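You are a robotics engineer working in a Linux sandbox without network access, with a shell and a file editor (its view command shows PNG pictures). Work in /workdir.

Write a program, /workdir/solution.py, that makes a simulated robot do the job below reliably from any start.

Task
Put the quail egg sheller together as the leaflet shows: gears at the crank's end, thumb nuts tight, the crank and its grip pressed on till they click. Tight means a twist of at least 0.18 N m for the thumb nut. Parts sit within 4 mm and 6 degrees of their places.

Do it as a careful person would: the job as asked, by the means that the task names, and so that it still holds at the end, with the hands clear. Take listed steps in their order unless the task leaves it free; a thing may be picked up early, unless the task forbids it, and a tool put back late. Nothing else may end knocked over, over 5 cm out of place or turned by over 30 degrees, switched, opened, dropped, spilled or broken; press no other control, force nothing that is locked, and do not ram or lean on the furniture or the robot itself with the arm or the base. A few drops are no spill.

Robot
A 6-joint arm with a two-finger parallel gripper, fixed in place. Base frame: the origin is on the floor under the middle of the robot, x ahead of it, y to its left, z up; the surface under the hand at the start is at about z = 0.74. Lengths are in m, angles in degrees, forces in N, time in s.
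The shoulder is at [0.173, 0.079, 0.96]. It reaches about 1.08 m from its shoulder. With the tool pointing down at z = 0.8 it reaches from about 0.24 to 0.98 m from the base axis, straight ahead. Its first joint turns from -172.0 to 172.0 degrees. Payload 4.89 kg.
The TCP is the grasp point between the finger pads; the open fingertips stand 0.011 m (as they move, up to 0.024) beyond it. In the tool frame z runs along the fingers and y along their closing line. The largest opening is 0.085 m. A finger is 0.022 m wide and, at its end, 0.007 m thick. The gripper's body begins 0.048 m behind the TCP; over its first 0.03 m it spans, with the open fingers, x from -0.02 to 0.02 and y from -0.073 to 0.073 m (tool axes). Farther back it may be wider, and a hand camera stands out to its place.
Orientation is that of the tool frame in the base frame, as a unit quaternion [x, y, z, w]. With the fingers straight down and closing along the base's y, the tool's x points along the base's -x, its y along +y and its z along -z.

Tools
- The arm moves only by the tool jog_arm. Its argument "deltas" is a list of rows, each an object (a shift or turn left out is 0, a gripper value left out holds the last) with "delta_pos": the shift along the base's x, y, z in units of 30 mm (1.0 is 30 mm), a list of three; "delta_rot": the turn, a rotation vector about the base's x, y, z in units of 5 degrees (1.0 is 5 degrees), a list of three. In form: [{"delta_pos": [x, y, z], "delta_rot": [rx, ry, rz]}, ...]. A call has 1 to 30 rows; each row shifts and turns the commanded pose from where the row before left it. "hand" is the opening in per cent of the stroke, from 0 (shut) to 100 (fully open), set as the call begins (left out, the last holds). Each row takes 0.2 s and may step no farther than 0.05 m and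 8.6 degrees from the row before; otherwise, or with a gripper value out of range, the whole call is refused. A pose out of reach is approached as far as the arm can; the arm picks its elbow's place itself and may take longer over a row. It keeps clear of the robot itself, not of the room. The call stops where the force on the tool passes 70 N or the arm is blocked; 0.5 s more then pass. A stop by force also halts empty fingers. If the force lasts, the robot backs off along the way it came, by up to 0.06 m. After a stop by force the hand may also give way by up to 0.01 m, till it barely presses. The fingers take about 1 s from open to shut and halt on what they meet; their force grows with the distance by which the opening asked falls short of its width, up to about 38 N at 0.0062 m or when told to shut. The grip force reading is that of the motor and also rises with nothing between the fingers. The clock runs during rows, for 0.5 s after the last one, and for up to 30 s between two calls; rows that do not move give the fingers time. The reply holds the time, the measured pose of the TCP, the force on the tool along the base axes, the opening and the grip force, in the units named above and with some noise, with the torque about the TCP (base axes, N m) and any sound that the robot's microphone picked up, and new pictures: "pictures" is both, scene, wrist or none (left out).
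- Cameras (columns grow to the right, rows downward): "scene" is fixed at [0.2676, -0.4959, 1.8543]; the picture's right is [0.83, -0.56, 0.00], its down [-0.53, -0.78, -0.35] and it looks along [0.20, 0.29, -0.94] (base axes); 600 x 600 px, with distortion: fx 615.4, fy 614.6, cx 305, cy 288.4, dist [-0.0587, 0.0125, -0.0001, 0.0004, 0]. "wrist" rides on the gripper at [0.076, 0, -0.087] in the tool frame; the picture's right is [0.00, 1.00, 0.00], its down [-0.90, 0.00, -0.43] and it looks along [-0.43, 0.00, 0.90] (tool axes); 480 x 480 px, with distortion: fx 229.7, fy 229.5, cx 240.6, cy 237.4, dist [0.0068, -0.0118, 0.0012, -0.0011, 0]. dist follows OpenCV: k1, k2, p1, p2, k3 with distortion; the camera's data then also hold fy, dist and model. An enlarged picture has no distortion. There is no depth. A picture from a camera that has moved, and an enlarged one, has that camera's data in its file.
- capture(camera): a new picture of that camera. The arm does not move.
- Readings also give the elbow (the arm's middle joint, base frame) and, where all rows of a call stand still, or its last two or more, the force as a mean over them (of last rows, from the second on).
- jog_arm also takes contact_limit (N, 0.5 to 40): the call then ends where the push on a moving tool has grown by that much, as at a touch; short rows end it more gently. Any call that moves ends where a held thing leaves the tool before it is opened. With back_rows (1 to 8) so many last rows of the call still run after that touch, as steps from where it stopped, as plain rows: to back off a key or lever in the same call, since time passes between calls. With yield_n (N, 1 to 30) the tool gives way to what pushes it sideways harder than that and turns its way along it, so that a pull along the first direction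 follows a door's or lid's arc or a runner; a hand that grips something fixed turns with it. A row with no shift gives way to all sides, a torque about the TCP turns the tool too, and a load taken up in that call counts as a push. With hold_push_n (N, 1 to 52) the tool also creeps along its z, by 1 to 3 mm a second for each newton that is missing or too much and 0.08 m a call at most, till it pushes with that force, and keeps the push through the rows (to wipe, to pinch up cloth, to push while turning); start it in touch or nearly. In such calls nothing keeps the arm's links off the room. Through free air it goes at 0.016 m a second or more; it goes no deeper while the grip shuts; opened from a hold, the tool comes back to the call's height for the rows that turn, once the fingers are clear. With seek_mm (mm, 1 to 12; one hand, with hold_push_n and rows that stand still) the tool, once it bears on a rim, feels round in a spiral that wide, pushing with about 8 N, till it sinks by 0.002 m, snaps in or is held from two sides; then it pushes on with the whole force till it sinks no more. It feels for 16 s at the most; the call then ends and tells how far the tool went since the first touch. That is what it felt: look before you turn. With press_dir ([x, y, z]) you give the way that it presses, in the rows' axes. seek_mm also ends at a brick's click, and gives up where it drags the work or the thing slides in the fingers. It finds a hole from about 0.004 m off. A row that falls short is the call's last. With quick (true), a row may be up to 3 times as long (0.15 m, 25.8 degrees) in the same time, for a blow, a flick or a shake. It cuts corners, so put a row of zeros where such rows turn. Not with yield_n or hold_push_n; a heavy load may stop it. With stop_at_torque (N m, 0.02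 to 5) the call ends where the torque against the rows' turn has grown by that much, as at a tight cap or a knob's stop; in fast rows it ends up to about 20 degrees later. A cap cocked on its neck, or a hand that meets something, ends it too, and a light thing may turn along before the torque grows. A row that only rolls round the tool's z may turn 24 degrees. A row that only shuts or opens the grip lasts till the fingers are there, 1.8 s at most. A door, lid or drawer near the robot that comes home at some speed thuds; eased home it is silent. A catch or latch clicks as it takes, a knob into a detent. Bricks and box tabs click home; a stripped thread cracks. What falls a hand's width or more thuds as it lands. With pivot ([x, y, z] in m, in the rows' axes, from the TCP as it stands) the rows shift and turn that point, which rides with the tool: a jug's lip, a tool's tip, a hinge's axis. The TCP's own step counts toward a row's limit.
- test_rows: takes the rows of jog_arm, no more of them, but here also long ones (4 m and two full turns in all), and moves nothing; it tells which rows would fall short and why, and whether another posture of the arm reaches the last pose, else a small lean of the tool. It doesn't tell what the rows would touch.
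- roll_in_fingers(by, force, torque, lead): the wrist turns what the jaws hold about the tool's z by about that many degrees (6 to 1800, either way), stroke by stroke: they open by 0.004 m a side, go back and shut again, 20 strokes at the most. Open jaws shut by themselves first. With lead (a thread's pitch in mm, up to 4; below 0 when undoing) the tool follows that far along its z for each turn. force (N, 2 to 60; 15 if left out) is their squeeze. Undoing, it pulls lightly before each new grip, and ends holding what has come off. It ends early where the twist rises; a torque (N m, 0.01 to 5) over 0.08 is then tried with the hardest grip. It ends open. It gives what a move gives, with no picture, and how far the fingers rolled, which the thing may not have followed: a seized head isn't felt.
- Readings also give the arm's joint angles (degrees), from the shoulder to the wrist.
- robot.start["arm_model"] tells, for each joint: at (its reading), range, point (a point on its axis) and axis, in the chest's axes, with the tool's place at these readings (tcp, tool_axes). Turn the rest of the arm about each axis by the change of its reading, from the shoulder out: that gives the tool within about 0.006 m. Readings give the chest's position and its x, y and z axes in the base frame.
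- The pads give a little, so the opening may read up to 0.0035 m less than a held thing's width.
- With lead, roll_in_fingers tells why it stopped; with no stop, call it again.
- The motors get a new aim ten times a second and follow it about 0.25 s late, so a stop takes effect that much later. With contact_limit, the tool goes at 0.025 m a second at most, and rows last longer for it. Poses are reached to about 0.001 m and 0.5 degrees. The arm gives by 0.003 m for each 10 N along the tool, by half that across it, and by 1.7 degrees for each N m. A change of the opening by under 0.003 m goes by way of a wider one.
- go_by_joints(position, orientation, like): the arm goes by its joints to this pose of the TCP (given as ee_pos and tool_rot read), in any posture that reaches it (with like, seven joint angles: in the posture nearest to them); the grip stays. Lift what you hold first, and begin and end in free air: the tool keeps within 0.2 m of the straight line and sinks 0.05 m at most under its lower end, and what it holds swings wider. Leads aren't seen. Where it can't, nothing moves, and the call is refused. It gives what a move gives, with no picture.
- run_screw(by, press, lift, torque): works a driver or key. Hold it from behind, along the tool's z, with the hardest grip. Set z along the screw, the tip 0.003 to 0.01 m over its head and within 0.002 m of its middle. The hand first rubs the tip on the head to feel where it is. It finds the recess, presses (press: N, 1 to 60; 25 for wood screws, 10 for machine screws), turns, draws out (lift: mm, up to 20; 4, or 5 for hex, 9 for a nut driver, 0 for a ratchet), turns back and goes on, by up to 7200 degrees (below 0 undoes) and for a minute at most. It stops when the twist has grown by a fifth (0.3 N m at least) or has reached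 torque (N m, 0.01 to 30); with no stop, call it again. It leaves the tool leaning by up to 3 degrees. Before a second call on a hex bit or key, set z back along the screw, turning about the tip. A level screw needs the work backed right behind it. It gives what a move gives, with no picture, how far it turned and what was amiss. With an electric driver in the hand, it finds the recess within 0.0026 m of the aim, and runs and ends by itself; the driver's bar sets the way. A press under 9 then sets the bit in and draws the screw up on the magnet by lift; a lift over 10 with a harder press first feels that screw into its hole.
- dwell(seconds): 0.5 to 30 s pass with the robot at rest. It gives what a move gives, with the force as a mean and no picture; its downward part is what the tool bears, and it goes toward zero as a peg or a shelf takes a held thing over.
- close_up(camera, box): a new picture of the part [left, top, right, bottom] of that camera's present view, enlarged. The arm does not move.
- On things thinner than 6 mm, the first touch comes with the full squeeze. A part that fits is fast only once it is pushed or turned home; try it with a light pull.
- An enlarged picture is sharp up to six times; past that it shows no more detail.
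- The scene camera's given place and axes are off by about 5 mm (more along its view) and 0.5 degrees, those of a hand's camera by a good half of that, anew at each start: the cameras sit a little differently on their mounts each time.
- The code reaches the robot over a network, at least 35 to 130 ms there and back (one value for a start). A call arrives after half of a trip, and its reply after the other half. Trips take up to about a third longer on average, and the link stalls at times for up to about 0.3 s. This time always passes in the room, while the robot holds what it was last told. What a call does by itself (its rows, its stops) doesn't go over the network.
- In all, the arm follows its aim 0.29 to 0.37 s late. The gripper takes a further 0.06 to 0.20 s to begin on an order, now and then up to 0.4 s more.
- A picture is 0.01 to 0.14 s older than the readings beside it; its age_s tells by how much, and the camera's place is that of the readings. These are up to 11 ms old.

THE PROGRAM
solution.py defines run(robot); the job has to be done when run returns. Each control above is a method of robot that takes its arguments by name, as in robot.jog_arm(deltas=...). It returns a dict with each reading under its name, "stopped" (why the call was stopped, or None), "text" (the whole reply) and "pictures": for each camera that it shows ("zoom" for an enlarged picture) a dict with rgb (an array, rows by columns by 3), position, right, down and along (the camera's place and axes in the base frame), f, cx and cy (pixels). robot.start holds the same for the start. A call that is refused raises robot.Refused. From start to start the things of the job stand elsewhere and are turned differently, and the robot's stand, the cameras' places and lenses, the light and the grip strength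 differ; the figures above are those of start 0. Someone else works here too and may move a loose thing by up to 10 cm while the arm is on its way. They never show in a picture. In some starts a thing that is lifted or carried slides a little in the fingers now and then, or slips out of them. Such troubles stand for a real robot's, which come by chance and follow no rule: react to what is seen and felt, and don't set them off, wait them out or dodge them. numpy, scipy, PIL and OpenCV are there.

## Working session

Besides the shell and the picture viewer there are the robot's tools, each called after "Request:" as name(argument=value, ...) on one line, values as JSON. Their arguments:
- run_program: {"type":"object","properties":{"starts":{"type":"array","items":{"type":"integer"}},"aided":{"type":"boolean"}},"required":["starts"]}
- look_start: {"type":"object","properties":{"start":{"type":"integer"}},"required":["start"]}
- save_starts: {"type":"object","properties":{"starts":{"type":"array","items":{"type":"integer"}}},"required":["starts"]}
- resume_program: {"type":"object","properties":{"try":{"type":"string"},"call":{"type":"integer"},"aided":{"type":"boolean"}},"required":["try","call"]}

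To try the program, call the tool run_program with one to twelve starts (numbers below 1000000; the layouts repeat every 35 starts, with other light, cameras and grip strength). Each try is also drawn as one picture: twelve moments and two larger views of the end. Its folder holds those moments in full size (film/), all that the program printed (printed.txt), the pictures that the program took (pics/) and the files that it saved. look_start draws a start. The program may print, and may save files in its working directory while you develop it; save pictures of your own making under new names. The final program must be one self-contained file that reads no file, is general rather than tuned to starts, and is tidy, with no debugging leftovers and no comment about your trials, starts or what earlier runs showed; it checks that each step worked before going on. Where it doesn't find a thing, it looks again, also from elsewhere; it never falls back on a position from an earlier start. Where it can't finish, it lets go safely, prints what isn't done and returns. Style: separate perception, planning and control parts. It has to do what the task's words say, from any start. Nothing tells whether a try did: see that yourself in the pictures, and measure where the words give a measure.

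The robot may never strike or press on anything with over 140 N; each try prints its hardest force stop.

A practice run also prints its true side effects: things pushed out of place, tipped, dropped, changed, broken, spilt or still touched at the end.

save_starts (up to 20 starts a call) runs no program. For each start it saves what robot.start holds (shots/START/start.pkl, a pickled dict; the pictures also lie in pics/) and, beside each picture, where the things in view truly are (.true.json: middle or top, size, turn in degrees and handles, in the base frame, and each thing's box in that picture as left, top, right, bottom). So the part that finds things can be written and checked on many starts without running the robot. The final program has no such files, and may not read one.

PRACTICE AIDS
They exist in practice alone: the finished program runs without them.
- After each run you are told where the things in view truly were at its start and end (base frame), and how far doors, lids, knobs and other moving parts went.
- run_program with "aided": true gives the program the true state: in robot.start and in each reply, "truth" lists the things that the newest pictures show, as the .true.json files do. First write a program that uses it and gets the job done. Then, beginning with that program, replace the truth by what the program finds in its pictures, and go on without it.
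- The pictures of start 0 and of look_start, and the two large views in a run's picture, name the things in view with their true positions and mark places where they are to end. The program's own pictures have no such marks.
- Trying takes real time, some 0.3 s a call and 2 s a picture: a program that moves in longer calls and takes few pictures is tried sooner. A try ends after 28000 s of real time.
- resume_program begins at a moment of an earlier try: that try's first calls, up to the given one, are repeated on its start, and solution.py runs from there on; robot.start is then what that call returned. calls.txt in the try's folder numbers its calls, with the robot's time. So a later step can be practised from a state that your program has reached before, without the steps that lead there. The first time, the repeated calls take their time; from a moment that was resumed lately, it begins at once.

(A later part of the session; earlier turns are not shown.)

```bash
cd /workdir && cat src/c_view.py src/d_search.py
```

```text
# ==================================================================================================
# Perception: pictures, and fitting shapes to their edges
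# ==================================================================================================

class Mount:
    """How the hand camera truly sits against the pose that it reports."""

    def __init__(self):
        self.offset = np.eye(4)


class Camera:
    """A camera without distortion, and the screens (meshes) known to stand before it."""

    def __init__(self, reported, f, middle, size, mount, screens):
        self.reported, self.mount, self.screens = reported, mount, list(screens)
        self.f, self.middle, self.size = f, np.array(middle), np.array(size)

    @property
    def pose(self):
        return self.reported @ self.mount.offset

    def project(self, points):
        local = apply(inverse(self.pose), points)
        return local[..., :2] / np.maximum(local[..., 2:], 1.0) * self.f + self.middle

    def pixel_size(self, point):
        return max(apply(inverse(self.pose), point)[2], 20.0) / self.f

    def contains(self, pixels, margin=3):
        return np.all((pixels > margin) & (pixels < self.size - 1 - margin), axis=-1)

    def behind(self, points, triangles, slack=0.6):
        """Which of the points lie behind any of the triangles."""
        eye = self.pose[:3, 3]
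        hidden = np.zeros(len(points), bool)
        if not len(points):
            return hidden
        pixels, outlines = self.project(points), self.project(triangles)
        near = np.all((outlines.max(1) > pixels.min(0)) & (outlines.min(1) < pixels.max(0)), axis=1)
        if not near.any():
            return hidden
        spokes = np.moveaxis(triangles[near] - eye, 1, 0)
        walls = np.cross(spokes[[1, 2, 0]], spokes[[2, 0, 1]])
        volume = (spokes[0] * walls[0]).sum(1)
        facing = volume < -1e-3
        rays = points - eye
        rays = (rays * (1 - slack / length(rays))[:, None]).astype(np.float32)
        u, v, w = (walls[:, facing] / volume[facing, None]).astype(np.float32) @ rays.T
        return ((np.minimum(np.minimum(u, v), w) >= 0) & (u + v + w > 1)).any(0)

    def shows(self, points, screens=()):
        """Which of the points are in the picture with nothing known before them."""
        shown = self.contains(self.project(points))
        for triangles in [*self.screens, *screens]:
            shown[shown] = ~self.behind(points[shown], triangles)
        return shown


class View(Camera):
    """One picture with its camera."""

    def __init__(self, picture, mount, screens):
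        self.rgb = np.asarray(picture["rgb"], np.uint8)
        super().__init__(from_axes(picture["right"], picture["along"], 1000 * np.array(picture["position"])),
                         picture["f"], (picture["cx"], picture["cy"]), self.rgb.shape[1::-1], mount, screens)
        self.tones = np.sqrt(cv2.GaussianBlur(self.rgb.astype(np.float32), (0, 0), 0.8) + 12.0) * 22.0

    def unscreened(self):
        """A mask of the pixels that no screen covers."""
        mask = np.ones(self.rgb.shape[:2], np.uint8)
        for triangles in self.screens:
            for outline in np.clip(self.project(triangles), -9000, 9000).astype(np.int32):
                cv2.fillConvexPoly(mask, outline, 0)
        return cv2.erode(mask, np.ones((9, 9), np.uint8), borderValue=0).astype(np.float32)


def sample(image, pixels):
    """An image's values at an array of places (rows by columns by 2)."""
    pixels = np.asarray(pixels, np.float32)
    return cv2.remap(image, pixels[..., 0], pixels[..., 1], cv2.INTER_LINEAR,
                     borderMode=cv2.BORDER_REPLICATE)


def likeness(rgb, colours):
    """How well, from 0 to 1, each pixel has each of these COLOURS."""
    red, green, blue = np.moveaxis(rgb, -1, 0).astype(np.float32, order="C") + 6
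    measures = np.log(red / green), np.log(blue / green), np.maximum(np.maximum(red, green), blue) / 261
    inside = {colour: np.min([np.minimum(measure - low, high - measure)
                              for measure, (low, high) in zip(measures, COLOURS[colour])], axis=0)
              for colour in colours}
    return {colour: np.clip(0.5 + depth / 0.08, 0, 1) for colour, depth in inside.items()}


def outline(camera, shape, pose, screens, count):
    """About so many points on the edges that a shape shows to a camera, and their directions."""
    eye = apply(inverse(pose), camera.pose[:3, 3])
    facing = np.einsum("esk,ek->es", shape.edge_sides, eye - shape.edges[:, 0]) > 0
    edges = shape.edges[(facing[:, 0] != facing[:, 1]) | shape.sharp & facing.any(1) | shape.open]
    ends = np.cumsum(length(edges[:, 1] - edges[:, 0]))
    places = (np.arange(8 * count) + 0.5) / (8 * count) * ends[-1]
    which = np.searchsorted(ends, places)
    tangents = unit(edges[which, 1] - edges[which, 0])
    points = edges[which, 1] - tangents * (ends[which] - places)[:, None]
    kept = np.flatnonzero(camera.contains(camera.project(apply(pose, points))))
    kept = thinned(kept, 1.5 * count)
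    kept = kept[camera.shows(apply(pose, points[kept]), [apply(pose, shape.triangles), *screens])]
    return points[kept], tangents[kept]


class Trace:
    """Points on a shape's edges in a view, each with the picture's strongest edges beside it."""

    def __init__(self, view, pose, points, tangents, spread):
        self.view, self.points, self.tangents = view, points, tangents
        self.pixels = view.project(apply(pose, points))
        tangents = unit(view.project(apply(pose, points + 0.1 * tangents)) - self.pixels)
        self.normals = tangents[:, ::-1] * (1, -1)
        self.spread = np.clip(spread / view.pixel_size(apply(pose, points.mean(0))), 0.9, 25)
        reach = int(3 * self.spread) + 3
        steps = np.arange(-reach, reach + 1)
        line = self.pixels[:, None] + self.normals[:, None] * steps[:, None]
        before, on, after = (sample(view.tones, line + tangents[:, None] * side) for side in (-2, 0, 2))
        mean = (before + on + after) / 3
        across = length(mean[:, 2:] - mean[:, :-2]) / 2
        along = length(after - before)[:, 2:-2] / 4
        left, peak, right = across[:, :-2], across[:, 1:-1], across[:, 2:]
        is_peak = (peak > left) & (peak >= right) & (peak > 1.5 * along)
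        offsets = steps[2:-2] + 0.5 * (right - left) / np.maximum(2 * peak - left - right, 1e-3)
        strengths = np.where(is_peak, peak ** 2 / (peak ** 2 + 5.0 ** 2), 0.0)
        best = np.argsort(-strengths, axis=1)[:, :5]
        self.offsets = np.take_along_axis(np.where(is_peak, offsets, 0.0), best, 1)
        self.strengths = np.take_along_axis(strengths, best, 1)

    def match(self, pose):
        """For each point, how many pixels off the picture's edge lies, and how sure that match is."""
        moved = ((self.view.project(apply(pose, self.points)) - self.pixels) * self.normals).sum(1)
        gaps = self.offsets - moved[:, None]
        weights = self.strengths * np.exp(-0.5 * (gaps / self.spread) ** 2)
        return (weights ** 2 * gaps).sum(1) / ((weights ** 2).sum(1) + 1e-9), weights.max(1)

    def slopes(self, pose, centre):
        """How far each point's picture moves across its edge with the pose, and with the mount."""
        camera = self.view.pose
        world = apply(pose, self.points)
        local = apply(inverse(camera), world)
        outward = (self.normals * local[:, :2]).sum(1) / local[:, 2]
        by_local = np.column_stack([self.normals, -outward]) * (self.view.f / local[:, 2:])
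        by_world = by_local @ camera[:3, :3].T
        return np.column_stack([by_world, np.radians(np.cross(world - centre, by_world)),
                                -by_local, -np.radians(np.cross(local, by_local))])


def traces_of(views, shape, pose, screens, spread, count):
    outlines = [(view, *outline(view, shape, pose, screens, count)) for view in views]
    return [Trace(view, pose, points, tangents, spread) for view, points, tangents in outlines
            if len(points) > 8]


@dataclass
class Doubt:
    """How far a pose may be off: shifts along and turns about the axes of a frame at the thing."""
    shifts: tuple = (20, 20, 20)
    turns: tuple = (20, 20, 20)
    frame: np.ndarray = None


LEVEL = Doubt((20, 20, 0.1), (0.02, 0.02, 20))


def refine(views, shape, pose, screens=(), doubt=Doubt(), spreads=(2, 1, 0.5, 0.3), count=300, mount=None):
    """Moves a shape, and the camera's mount if given, till its edges lie on those in the pictures."""
    frame = shift(*apply(pose, shape.centre)) if doubt.frame is None else doubt.frame
    axes = np.kron(np.eye(4), frame[:3, :3])
    leeway = np.r_[doubt.shifts, doubt.turns, np.repeat([4, 0.5] if mount else [1e-4, 1e-4], 3)]
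    stiffness = axes @ np.diag(leeway ** -2.0) @ axes.T
    centre, travelled = frame[:3, 3], np.zeros(12)
    for spread in spreads:
        traces = traces_of(views, shape, pose, screens, spread, count)
        for _ in range(12):
            normal, pull = stiffness.copy(), -stiffness @ travelled
            for trace in traces:
                gaps, weights = trace.match(pose)
                slopes = trace.slopes(pose, centre)
                weighted = slopes.T * weights * (100 / count / trace.spread ** 2)
                normal += weighted @ slopes
                pull += weighted @ gaps
            step = 1.3 * np.linalg.solve(normal, pull)
            pose = shift(*step[:3]) @ turn(step[3:6], centre) @ pose
            centre, travelled = centre + step[:3], travelled + step
            if mount:
                mount.offset = mount.offset @ shift(*step[6:9]) @ turn(step[9:])
            if np.abs(step).max() < 0.03 * spread:
                break
    return pose


def support(views, shape, pose, screens=(), spread=0.5, count=300):
    """The share of a shape's visible edges, lengthwise and crosswise, that the pictures bear out."""
    traces = traces_of(views, shape, pose, screens, spread, count)
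    if not traces:
        return 0.0
    weights = np.concatenate([trace.match(pose)[1] for trace in traces])
    tangents = np.concatenate([trace.tangents for trace in traces])
    lengthwise = np.abs(tangents[:, np.ptp(shape.corners, axis=0).argmax()]) > 0.7
    overall = weights.sum() / max(len(weights), count / 8)
    return np.sqrt(np.prod([(weights[way].sum() + 5 * overall) / (way.sum() + 5) for way in (lengthwise, ~lengthwise)]))


# ==================================================================================================
# Perception: searching the table for a kind of thing
# ==================================================================================================

EDGE_WAYS = 12
OVERHEAD = Camera(from_axes(X, -Z, 3000 * Z), 1.0, (50, 50), (100, 100), Mount(), ())


class Stance:
    """A way for a thing to lie on level 0, with marks on its edges, on its skin and round it."""

    def __init__(self, shape, pose):
        self.pose = shift(*-apply(pose, shape.centre)[:2], -apply(pose, shape.corners)[:, 2].min()) @ pose
        points, tangents = outline(OVERHEAD, shape, self.pose, (), 300)
        marks = np.column_stack([apply(self.pose, points), tangents @ pose[:3, :3].T])
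        marks = thinned(marks[np.abs(marks[:, 5]) < 0.9], 30 + shape.radius / 2)
        self.edges, self.ways = marks[:, :3], heading(marks[:, 3:].T)
        points = apply(self.pose, shape.points)
        self.skin = points[:30]
        beyond = points + unit(points * (1, 1, 0)) * 12
        clear = cKDTree(points[:, :2]).query(beyond[:, :2])[0] > 8
        self.round = beyond[clear][:16]


@functools.lru_cache(maxsize=None)
def stances(kind, ups, tilts):
    """The stances of a kind for so many of its up directions, each tilted by these angles."""
    found = {}
    for up, tilt, way in itertools.product(kind.ups[:ups], tilts, range(90, 450, 180 if kind.long else 90)):
        pose = turn(towards(way) * tilt) @ swing(up, Z)
        key = tuple(pose[2, :3].round(2)) if kind.axis is None else round(angle_between(pose[2, :3], kind.axis) / 3)
        found.setdefault(key, pose)
    return [Stance(kind.shape, pose) for pose in found.values()]


class Chart:
    """The colours and edges of some views, laid over a grid on the table at any height above it."""

    def __init__(self, views, low, high, table, cell, reach):
        self.table, self.cell, self.rise = table, cell, 5.0 if cell > 2 else 2.5
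        self.rim = int((reach + 12) / cell) + 2
        self.corner = np.asarray(low, float) - self.rim * cell
        self.inner = ((np.asarray(high) - low) / cell).astype(int) + 1
        self.size = tuple(self.inner + 2 * self.rim)
        self.flats = [self._flatten(view) for view in views]
        self.layers = {}

    def _flatten(self, view):
        """A view's channels as they would lie on the table, the grid's corner there, and the eye."""
        eye, fine = view.pose[:3, 3], self.cell / 2
        box = np.array([self.corner, self.corner + np.array(self.size) * self.cell])
        box = np.clip(np.r_[box, box + (box - eye[:2]) * 0.4], eye[:2] - 650, eye[:2] + 650)
        corner, size = box.min(0), (np.ptp(box, axis=0) / fine).astype(int) + 2
        lens = np.array([[view.f, 0, view.middle[0]], [0, view.f, view.middle[1]], [0, 0, 1]])
        grid = np.array([[fine, 0, corner[0]], [0, fine, corner[1]], [0, 0, self.table], [0, 0, 1]])
        blur = max(0.4 * fine * view.f / (eye[2] - self.table), 0.5)
        rgb, seen = (cv2.warpPerspective(image, lens @ inverse(view.pose)[:3] @ grid, tuple(size),
                                         flags=cv2.INTER_LINEAR | cv2.WARP_INVERSE_MAP)
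                     for image in (cv2.GaussianBlur(view.rgb, (0, 0), blur), view.unscreened()))
        seen = cv2.erode(seen, np.ones((7, 7), np.uint8))

        def pooled(image):
            return cv2.GaussianBlur(image * seen, (0, 0), 1.2)[::2, ::2]

        tones = np.sqrt(rgb + np.float32(12)) * 22
        dx, dy = (cv2.Scharr(tones, -1, *order, scale=1 / 32) for order in ((1, 0), (0, 1)))
        xx, yy, xy = (pooled((a * b) @ np.ones(3, np.float32)) for a, b in ((dx, dx), (dy, dy), (dx, dy)))
        channels = {"seen": pooled(seen), "cos": (xx - yy) / (xx + yy + 60), "sin": 2 * xy / (xx + yy + 60)}
        channels.update({colour: pooled(image) for colour, image in likeness(rgb, COLOURS).items()})
        return {name: (100 * image).astype(np.int16) for name, image in channels.items()}, corner, eye

    def layer(self, channel, level):
        """A channel in per cent: a colour's name, or the number of the way that an edge runs."""
        if (channel, level) not in self.layers:
            if len(self.layers) * np.prod(self.size) > 2.5e7:
                self.layers.clear()
            self.layers[channel, level] = self._draw(channel, level)
        return self.layers[channel, level]

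    def _draw(self, channel, level):
        if not isinstance(channel, str):
            across = 2 * np.pi * channel / EDGE_WAYS + np.pi
            return cv2.addWeighted(self.layer("cos", level), np.cos(across),
                                   self.layer("sin", level), np.sin(across), 0)
        total = 0
        for channels, corner, eye in self.flats:
            grow = 1 / max(1 - level * self.rise / (eye[2] - self.table), 0.05)
            start = (eye[:2] + (self.corner - eye[:2]) * grow - corner) / self.cell
            total += cv2.warpAffine(channels[channel], np.column_stack([grow * np.eye(2), start]), self.size,
                                    flags=cv2.INTER_LINEAR | cv2.WARP_INVERSE_MAP)
        return total if channel == "seen" else cv2.divide(total, self.layer("seen", level) + 30, scale=100)

    def _mean(self, channels, points):
        """For each place of the grid, the mean of these channels at these points round it."""
        total = np.zeros(self.inner[::-1], np.int16)
        cells = np.round(points / (self.cell, self.cell, self.rise)).astype(int) + (self.rim, self.rim, 0)
        columns, rows = self.inner.tolist()
        for channel, (x, y, level) in zip(channels, cells.tolist()):
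            total += self.layer(channel, level)[y:y + rows, x:x + columns]
        return total * np.float32(0.01 / len(points))

    def guesses(self, kind, ups, tilts, heights, known=()):
        """Poses at which the chart looks like a thing of this kind, the likeliest first."""
        free = np.ones(self.inner[::-1], np.float32)
        for thing in known:
            cells = np.round((thing.points[:, :2] - self.corner) / self.cell).astype(np.int32) - self.rim
            cv2.fillConvexPoly(free, cv2.convexHull(cells), 0.4)
        found = []
        for height, stance in itertools.product(heights, stances(kind, ups, tilts)):
            spins = kind.axis is None or abs(stance.pose[2, :3] @ kind.axis) < 0.999
            for yaw in np.arange(*kind.yaws, np.clip(130 * self.cell / kind.shape.radius, 2, 20)) if spins else [0]:
                place = shift(z=height) @ turn(Z * yaw)
                score = self._score(kind, stance, place, yaw) * free
                for _ in range(2 if spins else 6):
                    _, best, _, cell = cv2.minMaxLoc(score)
                    spot = self.corner + np.add(cell, self.rim) * self.cell
                    found.append((best, shift(*spot, self.table) @ place @ stance.pose))
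                    cv2.circle(score, cell, int(15 / self.cell), 0, -1)
        return [pose for _, pose in sorted(found, key=lambda guess: -guess[0])]

    def _score(self, kind, stance, place, yaw):
        channels = np.round((stance.ways + yaw) / 180 * EDGE_WAYS).astype(int) % EDGE_WAYS
        score = self._mean(channels.tolist(), apply(place, stance.edges)) + 0.1
        for colour, share in kind.paint.items():
            painted = self._mean(itertools.repeat(colour), apply(place, stance.skin))
            score *= np.clip(painted / share, 0.2, 1)
            if colour in ("wood", "dark"):
                score *= 1 - 0.8 * self._mean(itertools.repeat(colour), apply(place, stance.round))
        return score * (0.1 + self._mean(itertools.repeat("ground"), apply(place, stance.round)) ** 2)


def quality(views, kind, pose, screens=()):
    """How well, from 0 to 1, the edges and colours in the views bear out a thing at a pose."""
    points = apply(pose, kind.shape.points[:150])
    colours = [sample(view.rgb, view.project(points)[None])[0, view.shows(points, screens)] for view in views]
    colours = np.concatenate(colours)
    if len(colours) < 15:
        return 0.0
    painted = min([1.0] + [shares.mean() / kind.paint[colour]
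                           for colour, shares in likeness(colours, kind.paint).items()])
    return support(views, kind.shape, pose, screens) * (0.3 + 0.7 * painted)


def screens_near(thing, things):
    return [other.triangles for other in things if other is not thing
            and length(other.centre - thing.centre) < other.kind.shape.radius + thing.kind.shape.radius + 40]


class Occupied:
    """The room that the known things take up."""

    def __init__(self, things):
        self.tree = cKDTree(np.concatenate([np.zeros((1, 3))] + [thing.points for thing in things]))

    def clashes(self, kind, pose):
        points = apply(pose, kind.shape.points[:200])
        upper = points[points[:, 2] >= np.median(points[:, 2])]
        return np.isfinite(self.tree.query(upper, distance_upper_bound=3.0)[0]).mean() > 0.45


def ground(points, things, table):
    """The height of the table or board under each point."""
    heights = np.full(len(points), table)
    for thing in things:
        if thing.kind.bears:
            flat, corners = apply(inverse(thing.pose), points)[:, :2], thing.kind.shape.corners[:, :2]
            heights[np.all((flat > corners.min(0) + 4) & (flat < corners.max(0) - 4), axis=1)] = table + BOARD
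    return heights


def credit(views, thing, known, table):
    """A thing's quality, less where it would sink into the ground or lie in an unusual way."""
    kind, points = thing.kind, thing.points
    sunk = max((ground(points, known, table) - points[:, 2]).max() - 2, 0)
    unusual = len(kind.ups) > 1 and angle_between(thing.pose[2, :3], kind.ups[0]) > 60
    likelihood = (0.8 if kind.long else 0.95) if unusual else 1.0
    return quality(views, kind, thing.pose, screens_near(thing, known)) * max(1 - sunk / 20, 0) * likelihood


def unlike(kind, poses, distance, angle, count):
    """The first so many poses of which no two are both nearer and less turned than this."""
    kept = []
    for pose in poses:
        if len(kept) == count:
            break
        if not any(np.less(kind.apart(pose, other), (distance, angle)).all() for other in kept):
            kept.append(pose)
    return kept


def shortlist(kind, guesses, places, sides, variants):
    """For each of the likeliest places, the best guesses that differ much, and some that differ little."""
    chosen, near = [], min(kind.shape.radius, 25)
    centres = np.array([apply(pose, kind.shape.centre)[:2] for pose in guesses])
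    left = np.ones(len(guesses), bool)
    for _ in range(places):
        here = left & (length(centres - centres[left.argmax()]) < near)
        left &= ~here
        poses = [guesses[index] for index in np.flatnonzero(here)[:400]]
        chosen += unlike(kind, poses, np.inf, 65, sides) + unlike(kind, poses, 5, 10, variants + 1)[1:]
    return chosen


def confirm(views, kind, guesses, known, table):
    """Fits the guesses to the views, and gives those that clash with nothing as things, the best first."""
    occupied = Occupied([thing for thing in known if kind.level or not thing.kind.bears])
    doubt = LEVEL if kind.level else Doubt((8, 8, 4), (8, 8, 8))
    things = []
    for pose in guesses:
        thing = Thing(kind, pose)
        screens = screens_near(thing, known)
        showing = [view for view in views if view.contains(view.project(thing.points[:20])).mean() > 0.3]
        thing.pose = refine(showing, kind.shape, pose, screens, doubt, (3, 1.5, 0.5), 200)
        if showing and not occupied.clashes(kind, thing.pose):
            thing.quality = credit(showing, thing, known, table)
            things.append(thing)
    return sorted(things, key=lambda thing: -thing.quality)


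def spot(chart, views, kind, known, wanted, thorough=False):
    """The likeliest things of a kind on a chart of the whole table, each at a place of its own."""
    guesses = [thing.pose @ hold for thing in known if thing.kind.name == kind.holder for hold in kind.holds]
    if thorough or not guesses:
        ups = len(kind.ups) if thorough or kind.shape.radius < 20 else 1
        taken = [thing for thing in known if kind.level or not thing.kind.bears]
        charted = chart.guesses(kind, ups, (0,) if kind.long else (0, 18), kind.heights, taken)
        guesses += shortlist(kind, charted, wanted + 2, 2 if kind.long else 3, 0)
    things = []
    for thing in confirm(views, kind, guesses, known, chart.table):
        if kind.bears or all(length(thing.centre - other.centre) > 18 for other in things):
            things.append(thing)
    if kind.bears:
        held = next(other for other in KINDS.values() if other.holder == kind.name)
        things.sort(key=lambda holder: -holder.quality - 0.5 * max(
            [thing.quality for thing in spot(chart, views, held, [holder], 1)], default=0))
    return things


def examine(views, thing, known, table, reach=20):
    """The thing as close views show it, however it lies within so far of where it is thought to be."""
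    kind, centre = thing.kind, thing.centre[:2]
    chart = Chart(views, centre - reach, centre + reach, table, 2.5 if kind.long else 1.5, kind.shape.radius)
    foot = thing.points[:, 2].min() - table
    heights = (0, 5, 10) if not kind.long else kind.heights
    if foot > max(heights) + 6:
        heights = (*heights, foot - 5, foot)
    tilts = (0,) if kind.level else (0, 5) if kind.long else (0, 12, 24) if kind.axis is not None else (0, 14)
    guesses = shortlist(kind, chart.guesses(kind, len(kind.ups), tilts, heights), 1, 4, 3) + [thing.pose]
    guesses += [other.pose @ hold for other in known if other.kind.name == kind.holder for hold in kind.holds
                if kind.apart(other.pose @ hold, thing.pose)[0] < 16]
    found = confirm(views, kind, guesses, known, table)
    if not found:
        return Thing(kind, thing.pose)
    end_for_end = turn((Z if kind.long else found[0].pose[:3, 0]) * 180, found[0].centre) @ found[0].pose
    rivals = [rival for rival in found + confirm(views, kind, [end_for_end], known, table)
              if rival.quality >= 0.8 * found[0].quality]
    for rival in rivals:
        rival.pose = refine(views, kind.shape, rival.pose, screens_near(rival, known),
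                            LEVEL if kind.level else Doubt(), (1, 0.5, 0.3))
        rival.quality = credit(views, rival, known, table)
    return settled(views, max(rivals, key=lambda rival: rival.quality), known, table)


def settled(views, thing, known, table):
    """The thing standing flat on the ground, if the views allow that; else the thing as it is."""
    up = max((Z, -Z, Y, -Y), key=lambda way: way @ thing.pose[2, :3])
    if thing.kind.axis is X or angle_between(thing.pose[2, :3], up) > 7:
        return thing
    flat = Thing(thing.kind, swing(thing.pose[:3, :3] @ up, Z, thing.centre) @ thing.pose)
    fall = flat.points[:, 2].min() - ground(flat.points, known, table).max()
    if abs(fall) > 4:
        return thing
    flat.pose = refine(views, flat.kind.shape, shift(z=-fall) @ flat.pose, screens_near(flat, known), LEVEL)
    flat.quality = credit(views, flat, known, table)
    return flat if flat.quality > (0.85 if flat.kind.long else 0.97) * thing.quality else thing
```

```bash
cd /workdir && cat src/e_eye.py src/f_kin.py src/g_grasp.py
```

```text
# ==================================================================================================
# Perception: the hand camera, and what is known of the table
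# ==================================================================================================

class Eye:
    """Takes pictures with the hand camera."""

    def __init__(self, robot):
        self.robot, self.mount = robot, Mount()
        self.width = robot.start["pictures"]["wrist"]["rgb"].shape[1]
        self.whole = self.take((0, 0), 1, ())

    def take(self, corner, share, screens):
        """A square part of the view; its corner and its side are shares of the whole width."""
        box = np.r_[corner, np.add(corner, share)] * self.width
        reply = self.robot.close_up(camera="wrist", box=np.round(box).tolist())
        return View(reply["pictures"]["zoom"], self.mount, screens)

    def camera(self, tool, screens):
        """The camera as it would be with the tool at a pose."""
        return Camera(tool @ CAMERA_IN_TOOL, self.whole.f, self.whole.middle, self.whole.size, self.mount, screens)

    def shoot(self, tool, screens, points, margin):
        """A picture that shows as much as it can of these points and a margin round them."""
        camera = self.camera(tool, screens)
        spread = (points[:, None] + margin * np.array([X, -X, Y, -Y])).reshape(-1, 3)
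        pixels = np.clip(camera.project(spread) / self.width, 0, 1)
        share = max(np.ptp(pixels, axis=0).max(), 1 / 6)
        return self.take(np.clip((pixels.min(0) + pixels.max(0) - share) / 2, 0, 1 - share), share, screens)


class World:
    """The things on the table, the parts already in the frame and the part in the hand."""

    def __init__(self):
        self.table = ROUGH_TABLE
        self.things = []
        self.seated = {}
        self.held = None

    def all(self, name):
        return [thing for thing in self.things if thing.kind.name == name]

    def loose(self, name):
        return [thing for thing in self.all(name) if thing not in self.seated.values()]

    def without(self, *things):
        """The things that stand or lie somewhere, but for these."""
        return [thing for thing in self.things if thing not in things and thing is not self.held]

    @property
    def frame(self):
        return self.seated["frame"]

    def sheller(self):
        """The frame and the parts in it as one thing."""
        to_frame = inverse(self.frame.pose)
        shape = Shape(*[apply(to_frame, thing.triangles) for thing in self.seated.values()])
        return Thing(Kind("sheller", {}, heights=(0,), shape=shape), self.frame.pose)

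    def move_sheller(self, pose):
        change = pose @ inverse(self.frame.pose)
        for thing in self.seated.values():
            thing.pose = change @ thing.pose


# ==================================================================================================
# Planning: the arm's reach, clearance, paths and grasps
# ==================================================================================================

DOWN = from_axes(-X, -Z, np.zeros(3))
WRIST_RADIUS = 60.0


def tool_pose(position, yaw, pitch=0.0):
    """The tool pointing down, pitched towards its camera's side and then turned about the vertical."""
    return shift(*position) @ turn(Z * yaw) @ turn(Y * pitch) @ DOWN


def lean_and_yaw(pose):
    """Splits a tool pose's turn into a lean (a rotation vector) and a turn about the vertical."""
    lean = swing(-Z, pose[:3, 2])
    return rotation_vector(lean), heading(-(inverse(lean) @ pose)[:3, 0])


class Kinematics:
    """The arm's joints, from the model that the robot gives of itself."""

    def __init__(self, start):
        model = start["arm_model"]
        chest = from_axes(start["chest axes"][0], start["chest axes"][2],
                          np.array(start["chest position"]) * 1000)
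        self.moving = np.flatnonzero(length(np.array(model["axis"])) > 0.5)
        self.axes = unit(np.array(model["axis"])[self.moving] @ chest[:3, :3].T)
        self.points = apply(chest, np.array(model["point"])[self.moving] * 1000)
        self.zero = np.array(model["at"])[self.moving]
        self.limits = np.array(model["range"])[self.moving]
        self.tool = chest @ from_axes(model["tool_axes"][0], model["tool_axes"][2],
                                      np.array(model["tcp"]) * 1000)

    def forward(self, joints):
        """The tool's pose, and each joint's place and axis."""
        chain, points, axes = np.eye(4), [], []
        for axis, point, angle in zip(self.axes, self.points, joints - self.zero):
            points.append(apply(chain, point))
            axes.append(chain[:3, :3] @ axis)
            chain = chain @ turn(axis * angle, point)
        return chain @ self.tool, np.array(points), np.array(axes)

    def solve(self, goal, joints):
        """The joint angles for a pose, in the posture of the given ones; None if out of reach."""
        for _ in range(30):
            pose, points, axes = self.forward(joints)
            error = np.r_[(goal[:3, 3] - pose[:3, 3]) / 300,
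                          cv2.Rodrigues(goal[:3, :3] @ pose[:3, :3].T)[0][:, 0]]
            if length(error) < 3e-3:
                return joints
            jacobian = np.column_stack([np.cross(axes, pose[:3, 3] - points) / 300, axes]).T
            step = np.linalg.solve(jacobian.T @ jacobian + 1e-4 * np.eye(6), jacobian.T @ error)
            joints = joints + np.degrees(step) / max(1.0, np.abs(step).max() / 0.5)
        return None

    def posture(self, goal):
        """The joint angles for a pose, with the elbow up and well within their ranges, or None."""
        swung = heading(goal[:3, 3] - self.points[0]) - heading(self.tool[:3, 3] - self.points[0])
        spun = lean_and_yaw(goal)[1] - lean_and_yaw(self.tool)[1]
        joints = self.solve(goal, self.zero + [swung, 0, 0, 0, 0, swung - spun])
        if joints is None:
            return None
        joints[-1] = wrapped(joints[-1])
        room = np.minimum(joints - self.limits[:, 0], self.limits[:, 1] - joints)
        return joints if np.all(room > (8, 8, 12, 8, 8, 14)) and joints[4] > 20 else None

    def wrist(self, joints):
        """Points along the forearm's end and the wrist, each the middle of a ball of WRIST_RADIUS."""
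        points = self.forward(joints)[1]
        return np.array([(points[2] + 3 * points[3]) / 4, points[3], points[3:5].mean(0), points[4], points[5]])


@functools.lru_cache(maxsize=None)
def hand_planes(gap):
    """The planes that bound the hand's pieces, as seven rows of coefficients for each piece."""
    pieces = []
    for corners, x0, x1 in hand_pieces(gap):
        corners = np.asarray(corners, float)
        normals = unit(np.roll(corners, -1, axis=0) - corners)[:, ::-1] * (1, -1)
        planes = [(0, *normal, -normal @ corner) for normal, corner in zip(normals, corners)
                  if abs(corner[0]) > 1e-6 or normal[0] > -0.99]
        pieces.append(np.resize([(-1, 0, 0, x0), (1, 0, 0, -x1), *planes], (7, 4)))
    return np.array(pieces, np.float32)


def hand_clearance(tool, gap, points):
    """How far, up to 15 mm, the hand at a pose and an opening keeps from all these points."""
    x, y, z = apply(inverse(tool), points).T
    near = (np.abs(x - 20) < 95) & (np.abs(y) < 92) & (z < 40)
    folded = np.array([x[near], np.abs(y[near]), z[near], np.ones(near.sum())], np.float32)
    return (hand_planes(round(gap, 1)) @ folded).max(1).min(initial=15.0)


@functools.lru_cache(maxsize=None)
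def hand_points(gap):
    """Points along the edges of the hand's pieces."""
    half = np.array([(x, *corner) for corners, x0, x1 in hand_pieces(gap) for corner in corners
                     for x in np.linspace(x0, x1, 2 + int((x1 - x0) / 20))])
    return np.concatenate([half, half * (1, -1, 1)])


class Terrain:
    """The height of whatever stands on the table, widened by a margin."""
    CELL, CORNER, SIZE = 5.0, np.array([-200.0, -1200.0]), 420

    def __init__(self, things, table, margin=15):
        heights = np.full((self.SIZE, self.SIZE), table)
        for thing in things:
            np.maximum.at(heights, self._cells(thing.points), thing.points[:, 2])
        self.heights = ndimage.maximum_filter(heights, 2 * int(margin / self.CELL) + 1)

    def _cells(self, points):
        return tuple(np.clip((points[:, :2] - self.CORNER) / self.CELL, 0, self.SIZE - 1).astype(int).T)

    def under(self, points):
        return self.heights[self._cells(points)]

    def headroom(self, points):
        return (points[:, 2] - self.under(points)).min()


def straight(start, end, step=45.0):
    """Poses along a line, no farther apart than a step and than a row may turn."""
    count = int(max(length(end[:3, 3] - start[:3, 3]) / step, turned(start, end) / 8)) + 1
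    return [blend(start, end, (index + 1) / count) for index in range(count)]


def route(start, goal, spin, body, terrain, headroom):
    """Poses from start to goal that turn by about the spin and keep the body over the terrain."""
    (lean, yaw), (goal_lean, goal_yaw) = lean_and_yaw(start), lean_and_yaw(goal)
    spin = spin + wrapped(goal_yaw - yaw - spin)
    way = goal[:3, 3] - start[:3, 3]
    count = 3 * (int(max(length(way) / 42, (abs(spin) + length(goal_lean - lean)) / 7.5)) + 1)
    poses = [shift(*start[:3, 3] + share * way) @ turn(lean + share * (goal_lean - lean))
             @ turn(Z * (yaw + share * spin)) @ DOWN for share in np.linspace(0, 1, count + 1)]
    needs = ndimage.maximum_filter1d([pose[2, 3] + headroom - terrain.headroom(apply(pose, body))
                                      for pose in poses], 7)
    arch = np.minimum(np.maximum.accumulate(needs), np.maximum.accumulate(needs[::-1])[::-1])
    stops = [shift(z=max(height - pose[2, 3], 0)) @ pose for pose, height in zip(poses, arch)][::3]
    path = straight(start, stops[0]) + stops[:1] if stops[0][2, 3] > start[2, 3] + 1 else []
    for here, there in zip(stops, stops[1:]):
        path += straight(here, there)
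    return path + (stops[-1:] + straight(stops[-1], goal, 25) if stops[-1][2, 3] > goal[2, 3] else [])


@dataclass(eq=False)
class Grasp:
    """A way to hold a part: the tool's pose in the part's own frame, and the width between the pads."""
    pose: np.ndarray
    width: float
    cost: float
    fitting: bool               # the part can be fitted when it is held so


def pinches(centre, width, depths, cost=0.0, closing=Y, approach=-Z, pitches=(0,), asides=(0,), fitting=True):
    """Grasps across a point, with the fingertips so deep beyond it and pitched about the closing line."""
    level = from_axes(np.cross(closing, approach), approach, centre)
    return [Grasp(level @ turn(Y * pitch) @ shift(aside, 0, depth - fingertip(width)) @ turn(Z * half), width,
                  cost + 0.4 * (depths[0] - depth) + 0.2 * abs(aside), fitting)
            for depth, pitch, aside, half in itertools.product(depths, pitches, asides, (0, 180))]


def turning_pinches(centre, width, depths, **options):
    """Slanted grasps, by which a part can be laid on another side."""
    pitches = [side * pitch for pitch in (30, 45, 60, 120, 135, 150) for side in (1, -1)]
    return pinches(centre, width, depths, 2.0, pitches=pitches, asides=(0, 4, -4), fitting=False, **options)


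GRASPS = {
    "catcher": (pinches((0, 0, 36), 55, (12, 8))
                + pinches((0, 25, 32), 3.4, (7,), 3, unit([0, 1, -0.125]), unit([0, -0.125, -1]))
                + turning_pinches((0, 0, 32), 54, (10, 5, 0))),
    "pan": (pinches((0, 0, 10), 58, (4, 1)) + pinches((0, 28, 10), 2, (4, 1), 2)
            + turning_pinches((0, 0, 9), 58, (4, 0))),
    "roller": [grasp for x in (4, -12, 20, -30, 38) for grasp in pinches((x, 0, 0), 22, (5, 3.5), abs(x - 4) / 10)],
    "spiral": [grasp for x in (9, -7, 25, -25, 43) for grasp in pinches((x, 0, 0), 19, (5, 3.5), abs(x - 9) / 10)],
    "pane": pinches((0, 0, 74), 3, (7, 5, 3)),
    "cover": pinches((-24, 0, 15), 16, (7.5, 4)),
    "nut": pinches((0, 0, 11), 27.4, (5.5, 3)) + turning_pinches((0, 0, 10), 27.4, (5, 2, 0)),
    "shaft": pinches((0, 0, 100), 14, (9,)) + turning_pinches((0, 0, 95), 14, (4, 2, 0)),
    "hopper": (pinches((0, 0, 28), 54, (6, 0)) + pinches((0, 25.2, 35), 3.6, (6,), 3)
               + turning_pinches((0, 0, 23), 54, (8, 3))),
    "crank": pinches((0, 0, 9), 21.6, (6, 3)) + turning_pinches((0, 0, 8), 21.6, (4, 1)),
    "stopper": pinches((0, 0, 18), 15.7, (5, 3)) + turning_pinches((0, 0, 8.7), 53.7, (6, 2)),
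    "grip": pinches((0, 0, 15), 17.9, (7, 2)) + turning_pinches((0, 0, 13), 17.9, (5, 2, 0)),
}


@dataclass
class Reach:
    """A grasp at one pose of its part: where the tool is then, and how far the fingers can open."""
    grasp: Grasp
    pose: np.ndarray
    opening: float
    cost: float

    @property
    def tool(self):
        return self.pose @ self.grasp.pose


@dataclass
class Step:
    """One part's way into the sheller."""
    name: str
    kind: str
    base: str                   # the step whose part it sits on
    seat: np.ndarray            # its pose on that part
    gates: tuple                # heights over the seat at which it enters something, the highest first
    finish: str = "lay"         # or "screw", or "click"


def leaflet_steps(far):
    """The steps in the leaflet's order; of a pair, the part on the frame's far side (y = ±1) comes first."""
    def pair(kind, seat, gates, finish="lay"):
        return [Step(f"{which} {kind}", kind, "frame", shift(side * seat[0], side * seat[1], seat[2]), gates, finish)
                for which, side in (("first", far), ("second", -far))]

    return [Step("catcher", "catcher", "frame", shift(*RING, FLOOR), (7,)),
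            Step("pan", "pan", "frame", shift(z=FLOOR), (WALL_TOP - FLOOR, 4.5)),
            *pair("roller", (0, ROLLER_Y, ROLLER_Z), (59, 50, 14)),
            Step("spiral", "spiral", "frame", shift(0, SPIRAL_Y, SPIRAL_Z), (38, 24)),
            *pair("pane", (0, PANE_Y, FLOOR), (WALL_TOP - FLOOR,)),
            Step("cover", "cover", "frame", shift(z=WALL_TOP), (STUD_TOP - WALL_TOP,)),
            *pair("nut", (*STUD, COVER_TOP), (STUD_TOP - COVER_TOP,), "screw"),
            Step("shaft", "shaft", "frame", shift(*BUSH, FLOOR), (COVER_TOP - FLOOR, 66, 16.5)),
            Step("hopper", "hopper", "cover", shift(*MOUTH, -2.3), (7.3,)),
            Step("crank", "crank", "shaft", shift(z=108), (12,), "click"),
            Step("stopper", "stopper", "hopper", shift(z=34.3), (7.5,)),
            Step("grip", "grip", "crank", shift(CRANK_ARM, 0, 8.5), (16.5,), "click")]


class Planner:
    """Chooses grasps, places to lay things down and places to look from."""

    def __init__(self, kinematics, world, eye):
        self.kinematics, self.world, self.eye = kinematics, world, eye

    def terrain(self, margin=15):
        return Terrain(self.world.without(), self.world.table, margin)

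    def obstacles(self, thing, centre):
        """Points of the table and of all other things near a place."""
        x, y = np.mgrid[-160:160:4, -160:160:4].reshape(2, -1) + centre[:2, None]
        table = np.column_stack([x, y, np.full(x.size, self.world.table)])
        others = self.world.without(thing)
        points = np.concatenate([table] + [other.points for other in others])
        points = points[length(points - centre) < 230]
        return points[points[:, 2] > ground(points, others, self.world.table) - 1]

    def reaches(self, grasp, poses, obstacles, slacks, least):
        """The poses at which the hand has room for a grasp, the best first."""
        found = []
        for pose, extra in poses:
            tool = pose @ grasp.pose
            lean = angle_between(tool[:3, 2], -Z)
            if lean > 63 or hand_clearance(tool, grasp.width, obstacles) < least:
                continue
            options = []
            for slack in slacks:
                opening = min(grasp.width + 2 * slack, FULL_GAP)
                room = min(hand_clearance(tool @ shift(z=-back), opening, obstacles) for back in (0, 20))
                if room >= least:
                    options.append((6 / (room + 0.5) + 6 / slack, opening))
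                if room > 4:
                    break
            if options:
                cost, opening = min(options)
                found.append(Reach(grasp, pose, opening, cost + extra + (lean / 35) ** 2
                                   + abs(lean_and_yaw(tool)[1] - heading(tool[:3, 3])) / 250))
        return sorted(found, key=lambda reach: reach.cost)

    def within_reach(self, tool, tall):
        """Whether the arm gets to a pose, and a way above it, with its wrist clear of the tall points."""
        joints = self.kinematics.posture(tool)
        if joints is None or self.kinematics.posture(shift(z=90) @ tool) is None:
            return False
        wrist = self.kinematics.wrist(joints)
        return min(tall.query(wrist)[0].min(), wrist[:, 2].min() - self.world.table) > WRIST_RADIUS + 8

    def transfer(self, thing, goals, fitting, barred=()):
        """The best pair of reaches that takes a thing to one of the goals (poses with costs), or None."""
        kind = thing.kind
        starts = [(thing.pose @ like, 0.0) for like in kind.likes(15)]
        here, there = (self.obstacles(thing, poses[0][0][:3, 3]) for poses in (starts, goals))
        tall = cKDTree(np.concatenate([other.points[::8] for other in self.world.without()]))
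        best, lowest = None, np.inf
        for grasp in sorted(GRASPS[kind.name], key=lambda grasp: grasp.cost):
            if grasp.cost + 3 > lowest or fitting and not grasp.fitting or grasp in barred:
                continue
            if hand_clearance(grasp.pose, min(grasp.width + 6, FULL_GAP), kind.shape.points) < 0.5:
                continue
            pair = []
            for poses, obstacles, slacks, least in ((starts, here, (9, 5, 3), 1.0), (goals, there, (6, 3, 1.8), 0.4)):
                reach = next((reach for reach in self.reaches(grasp, poses, obstacles, slacks, least)
                              if self.within_reach(reach.tool, tall)), None)
                if reach is None:
                    break
                pair.append(reach)
            else:
                if grasp.cost + pair[0].cost + pair[1].cost < lowest:
                    best, lowest = pair, grasp.cost + pair[0].cost + pair[1].cost
        return best

    def to_seat(self, thing, step, barred):
        """Reaches that take a part to its seat, or to a little above it where it is only laid in."""
        seat = self.world.seated[step.base].pose @ step.seat
        rises = (0, 3, 6) if step.kind in ("roller", "spiral", "pane") else (0,)
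        return self.transfer(thing, [(shift(z=rise) @ seat @ like, 0.4 * rise) for rise in rises
                                     for like in thing.kind.likes(10 if thing.kind.long else 15)], True, barred)

    def to_free_place(self, thing, barred=()):
        """Reaches that lay a thing down in the open, as nearly the right way up as one move can."""
        kind, place = thing.kind, self.free_place(thing)
        askew = angle_between(thing.pose[2, :3], kind.ups[0])
        for up in kind.ups:
            if up is not kind.ups[0] and angle_between(up, kind.ups[0]) > askew - 20:
                continue
            stance = Stance(kind.shape, swing(up, Z)).pose
            goals = [(shift(*place) @ turn(Z * yaw) @ stance, 0.0) for yaw in range(0, 360, 30)]
            pair = self.transfer(thing, goals, False, barred)
            if pair:
                return pair
        return None

    def free_place(self, thing):
        """A point on level ground near a thing, with room all round it."""
        world, others = self.world, self.world.without(thing)
        x, y = np.mgrid[250:900:5, -850:450:5]
        points = np.column_stack([x.ravel(), y.ravel(), np.zeros(x.size)])
        points[:, 2] = ground(points, others, world.table)
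        hull = cv2.convexHull(np.concatenate([other.points[:, :2] for other in others if other.kind.level])
                              .astype(np.float32))
        inside = cv2.fillConvexPoly(np.zeros(x.shape, np.uint8), ((hull - (250, -850)) / 5)[..., ::-1].astype(int), 1)
        heights = points[:, 2].reshape(x.shape)
        even = (inside > 0) & (ndimage.maximum_filter(heights, 5) == ndimage.minimum_filter(heights, 5))
        bare = Terrain(others, world.table, 0).under(points).reshape(x.shape) < world.table + BOARD + 2
        level_room, free_room = (5 * ndimage.distance_transform_edt(mask).ravel() - thing.kind.shape.radius
                                 for mask in (even, bare))
        merit = 3 * np.minimum(level_room, 25) + np.minimum(free_room, 90) - 0.05 * length(points - thing.centre)
        return points[merit.argmax()]

    def shown(self, tool, screens, points, others):
        """The share of the points that the camera would see; the screens ride with the tool."""
        return self.eye.camera(tool, [apply(tool, screen) for screen in screens]).shows(points, others).mean()

    def viewpoints(self, thing, yaw, count):
        """Tool poses from which the empty hand's camera sees a thing from so many sides."""
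        terrain, others = self.terrain(), screens_near(thing, self.world.without())
        yaw = heading(thing.centre) + np.clip(wrapped(yaw - heading(thing.centre)), -100, 100)
        sight, ring = unit([-0.08, 0, 1]), []
        for side in range(0, 360, 30):
            choice = 0.0, None
            for slant, distance in itertools.product((0.38, 0.2), np.array([250, 310, 400]) + thing.kind.shape.radius / 2):
                way = unit(slant * towards(side) - Z)
                tool = tool_pose((0, 0, 0), yaw)
                tool = swing(tool[:3, :3] @ sight, way) @ tool
                tool = shift(*thing.centre - distance * way - (tool @ CAMERA_IN_TOOL)[:3, 3]) @ tool
                if terrain.headroom(apply(tool, hand_points(FULL_GAP))) > 35 and self.kinematics.posture(tool) is not None:
                    choice = slant + self.shown(tool, [hand_triangles(FULL_GAP)], thing.points[:60], others), tool
                    break
            ring.append(choice)
        chosen = max((ring[first::12 // count] for first in range(12 // count)),
                     key=lambda choices: sum(merit for merit, _ in choices))
        return [tool for _, tool in chosen if tool is not None]

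    def side_views(self, tool, body, screens, sheller):
        """Two poses, turned like the tool, from which the camera sees the sheller past the held part."""
        terrain, poses = self.terrain(), []
        ahead, aside = unit(tool[:3, 0] * (1, 1, 0)), unit(tool[:3, 1] * (1, 1, 0))
        for side in (1, -1):
            options = []
            for forward, sideways in itertools.product((-110, -55, 0, 55), (50, 110)):
                pose = shift(*forward * ahead + side * sideways * aside + 30 * Z) @ tool
                pose = shift(z=max(25 - terrain.headroom(apply(pose, body)), 0)) @ pose
                if self.kinematics.posture(pose) is not None:
                    merit = self.shown(pose, screens, sheller.points[:80], ())
                    options.append((merit - length(pose[:3, 3] - tool[:3, 3]) / 1000, pose))
            poses += [pose for _, pose in sorted(options, key=lambda option: -option[0])[:1]]
        return poses
```

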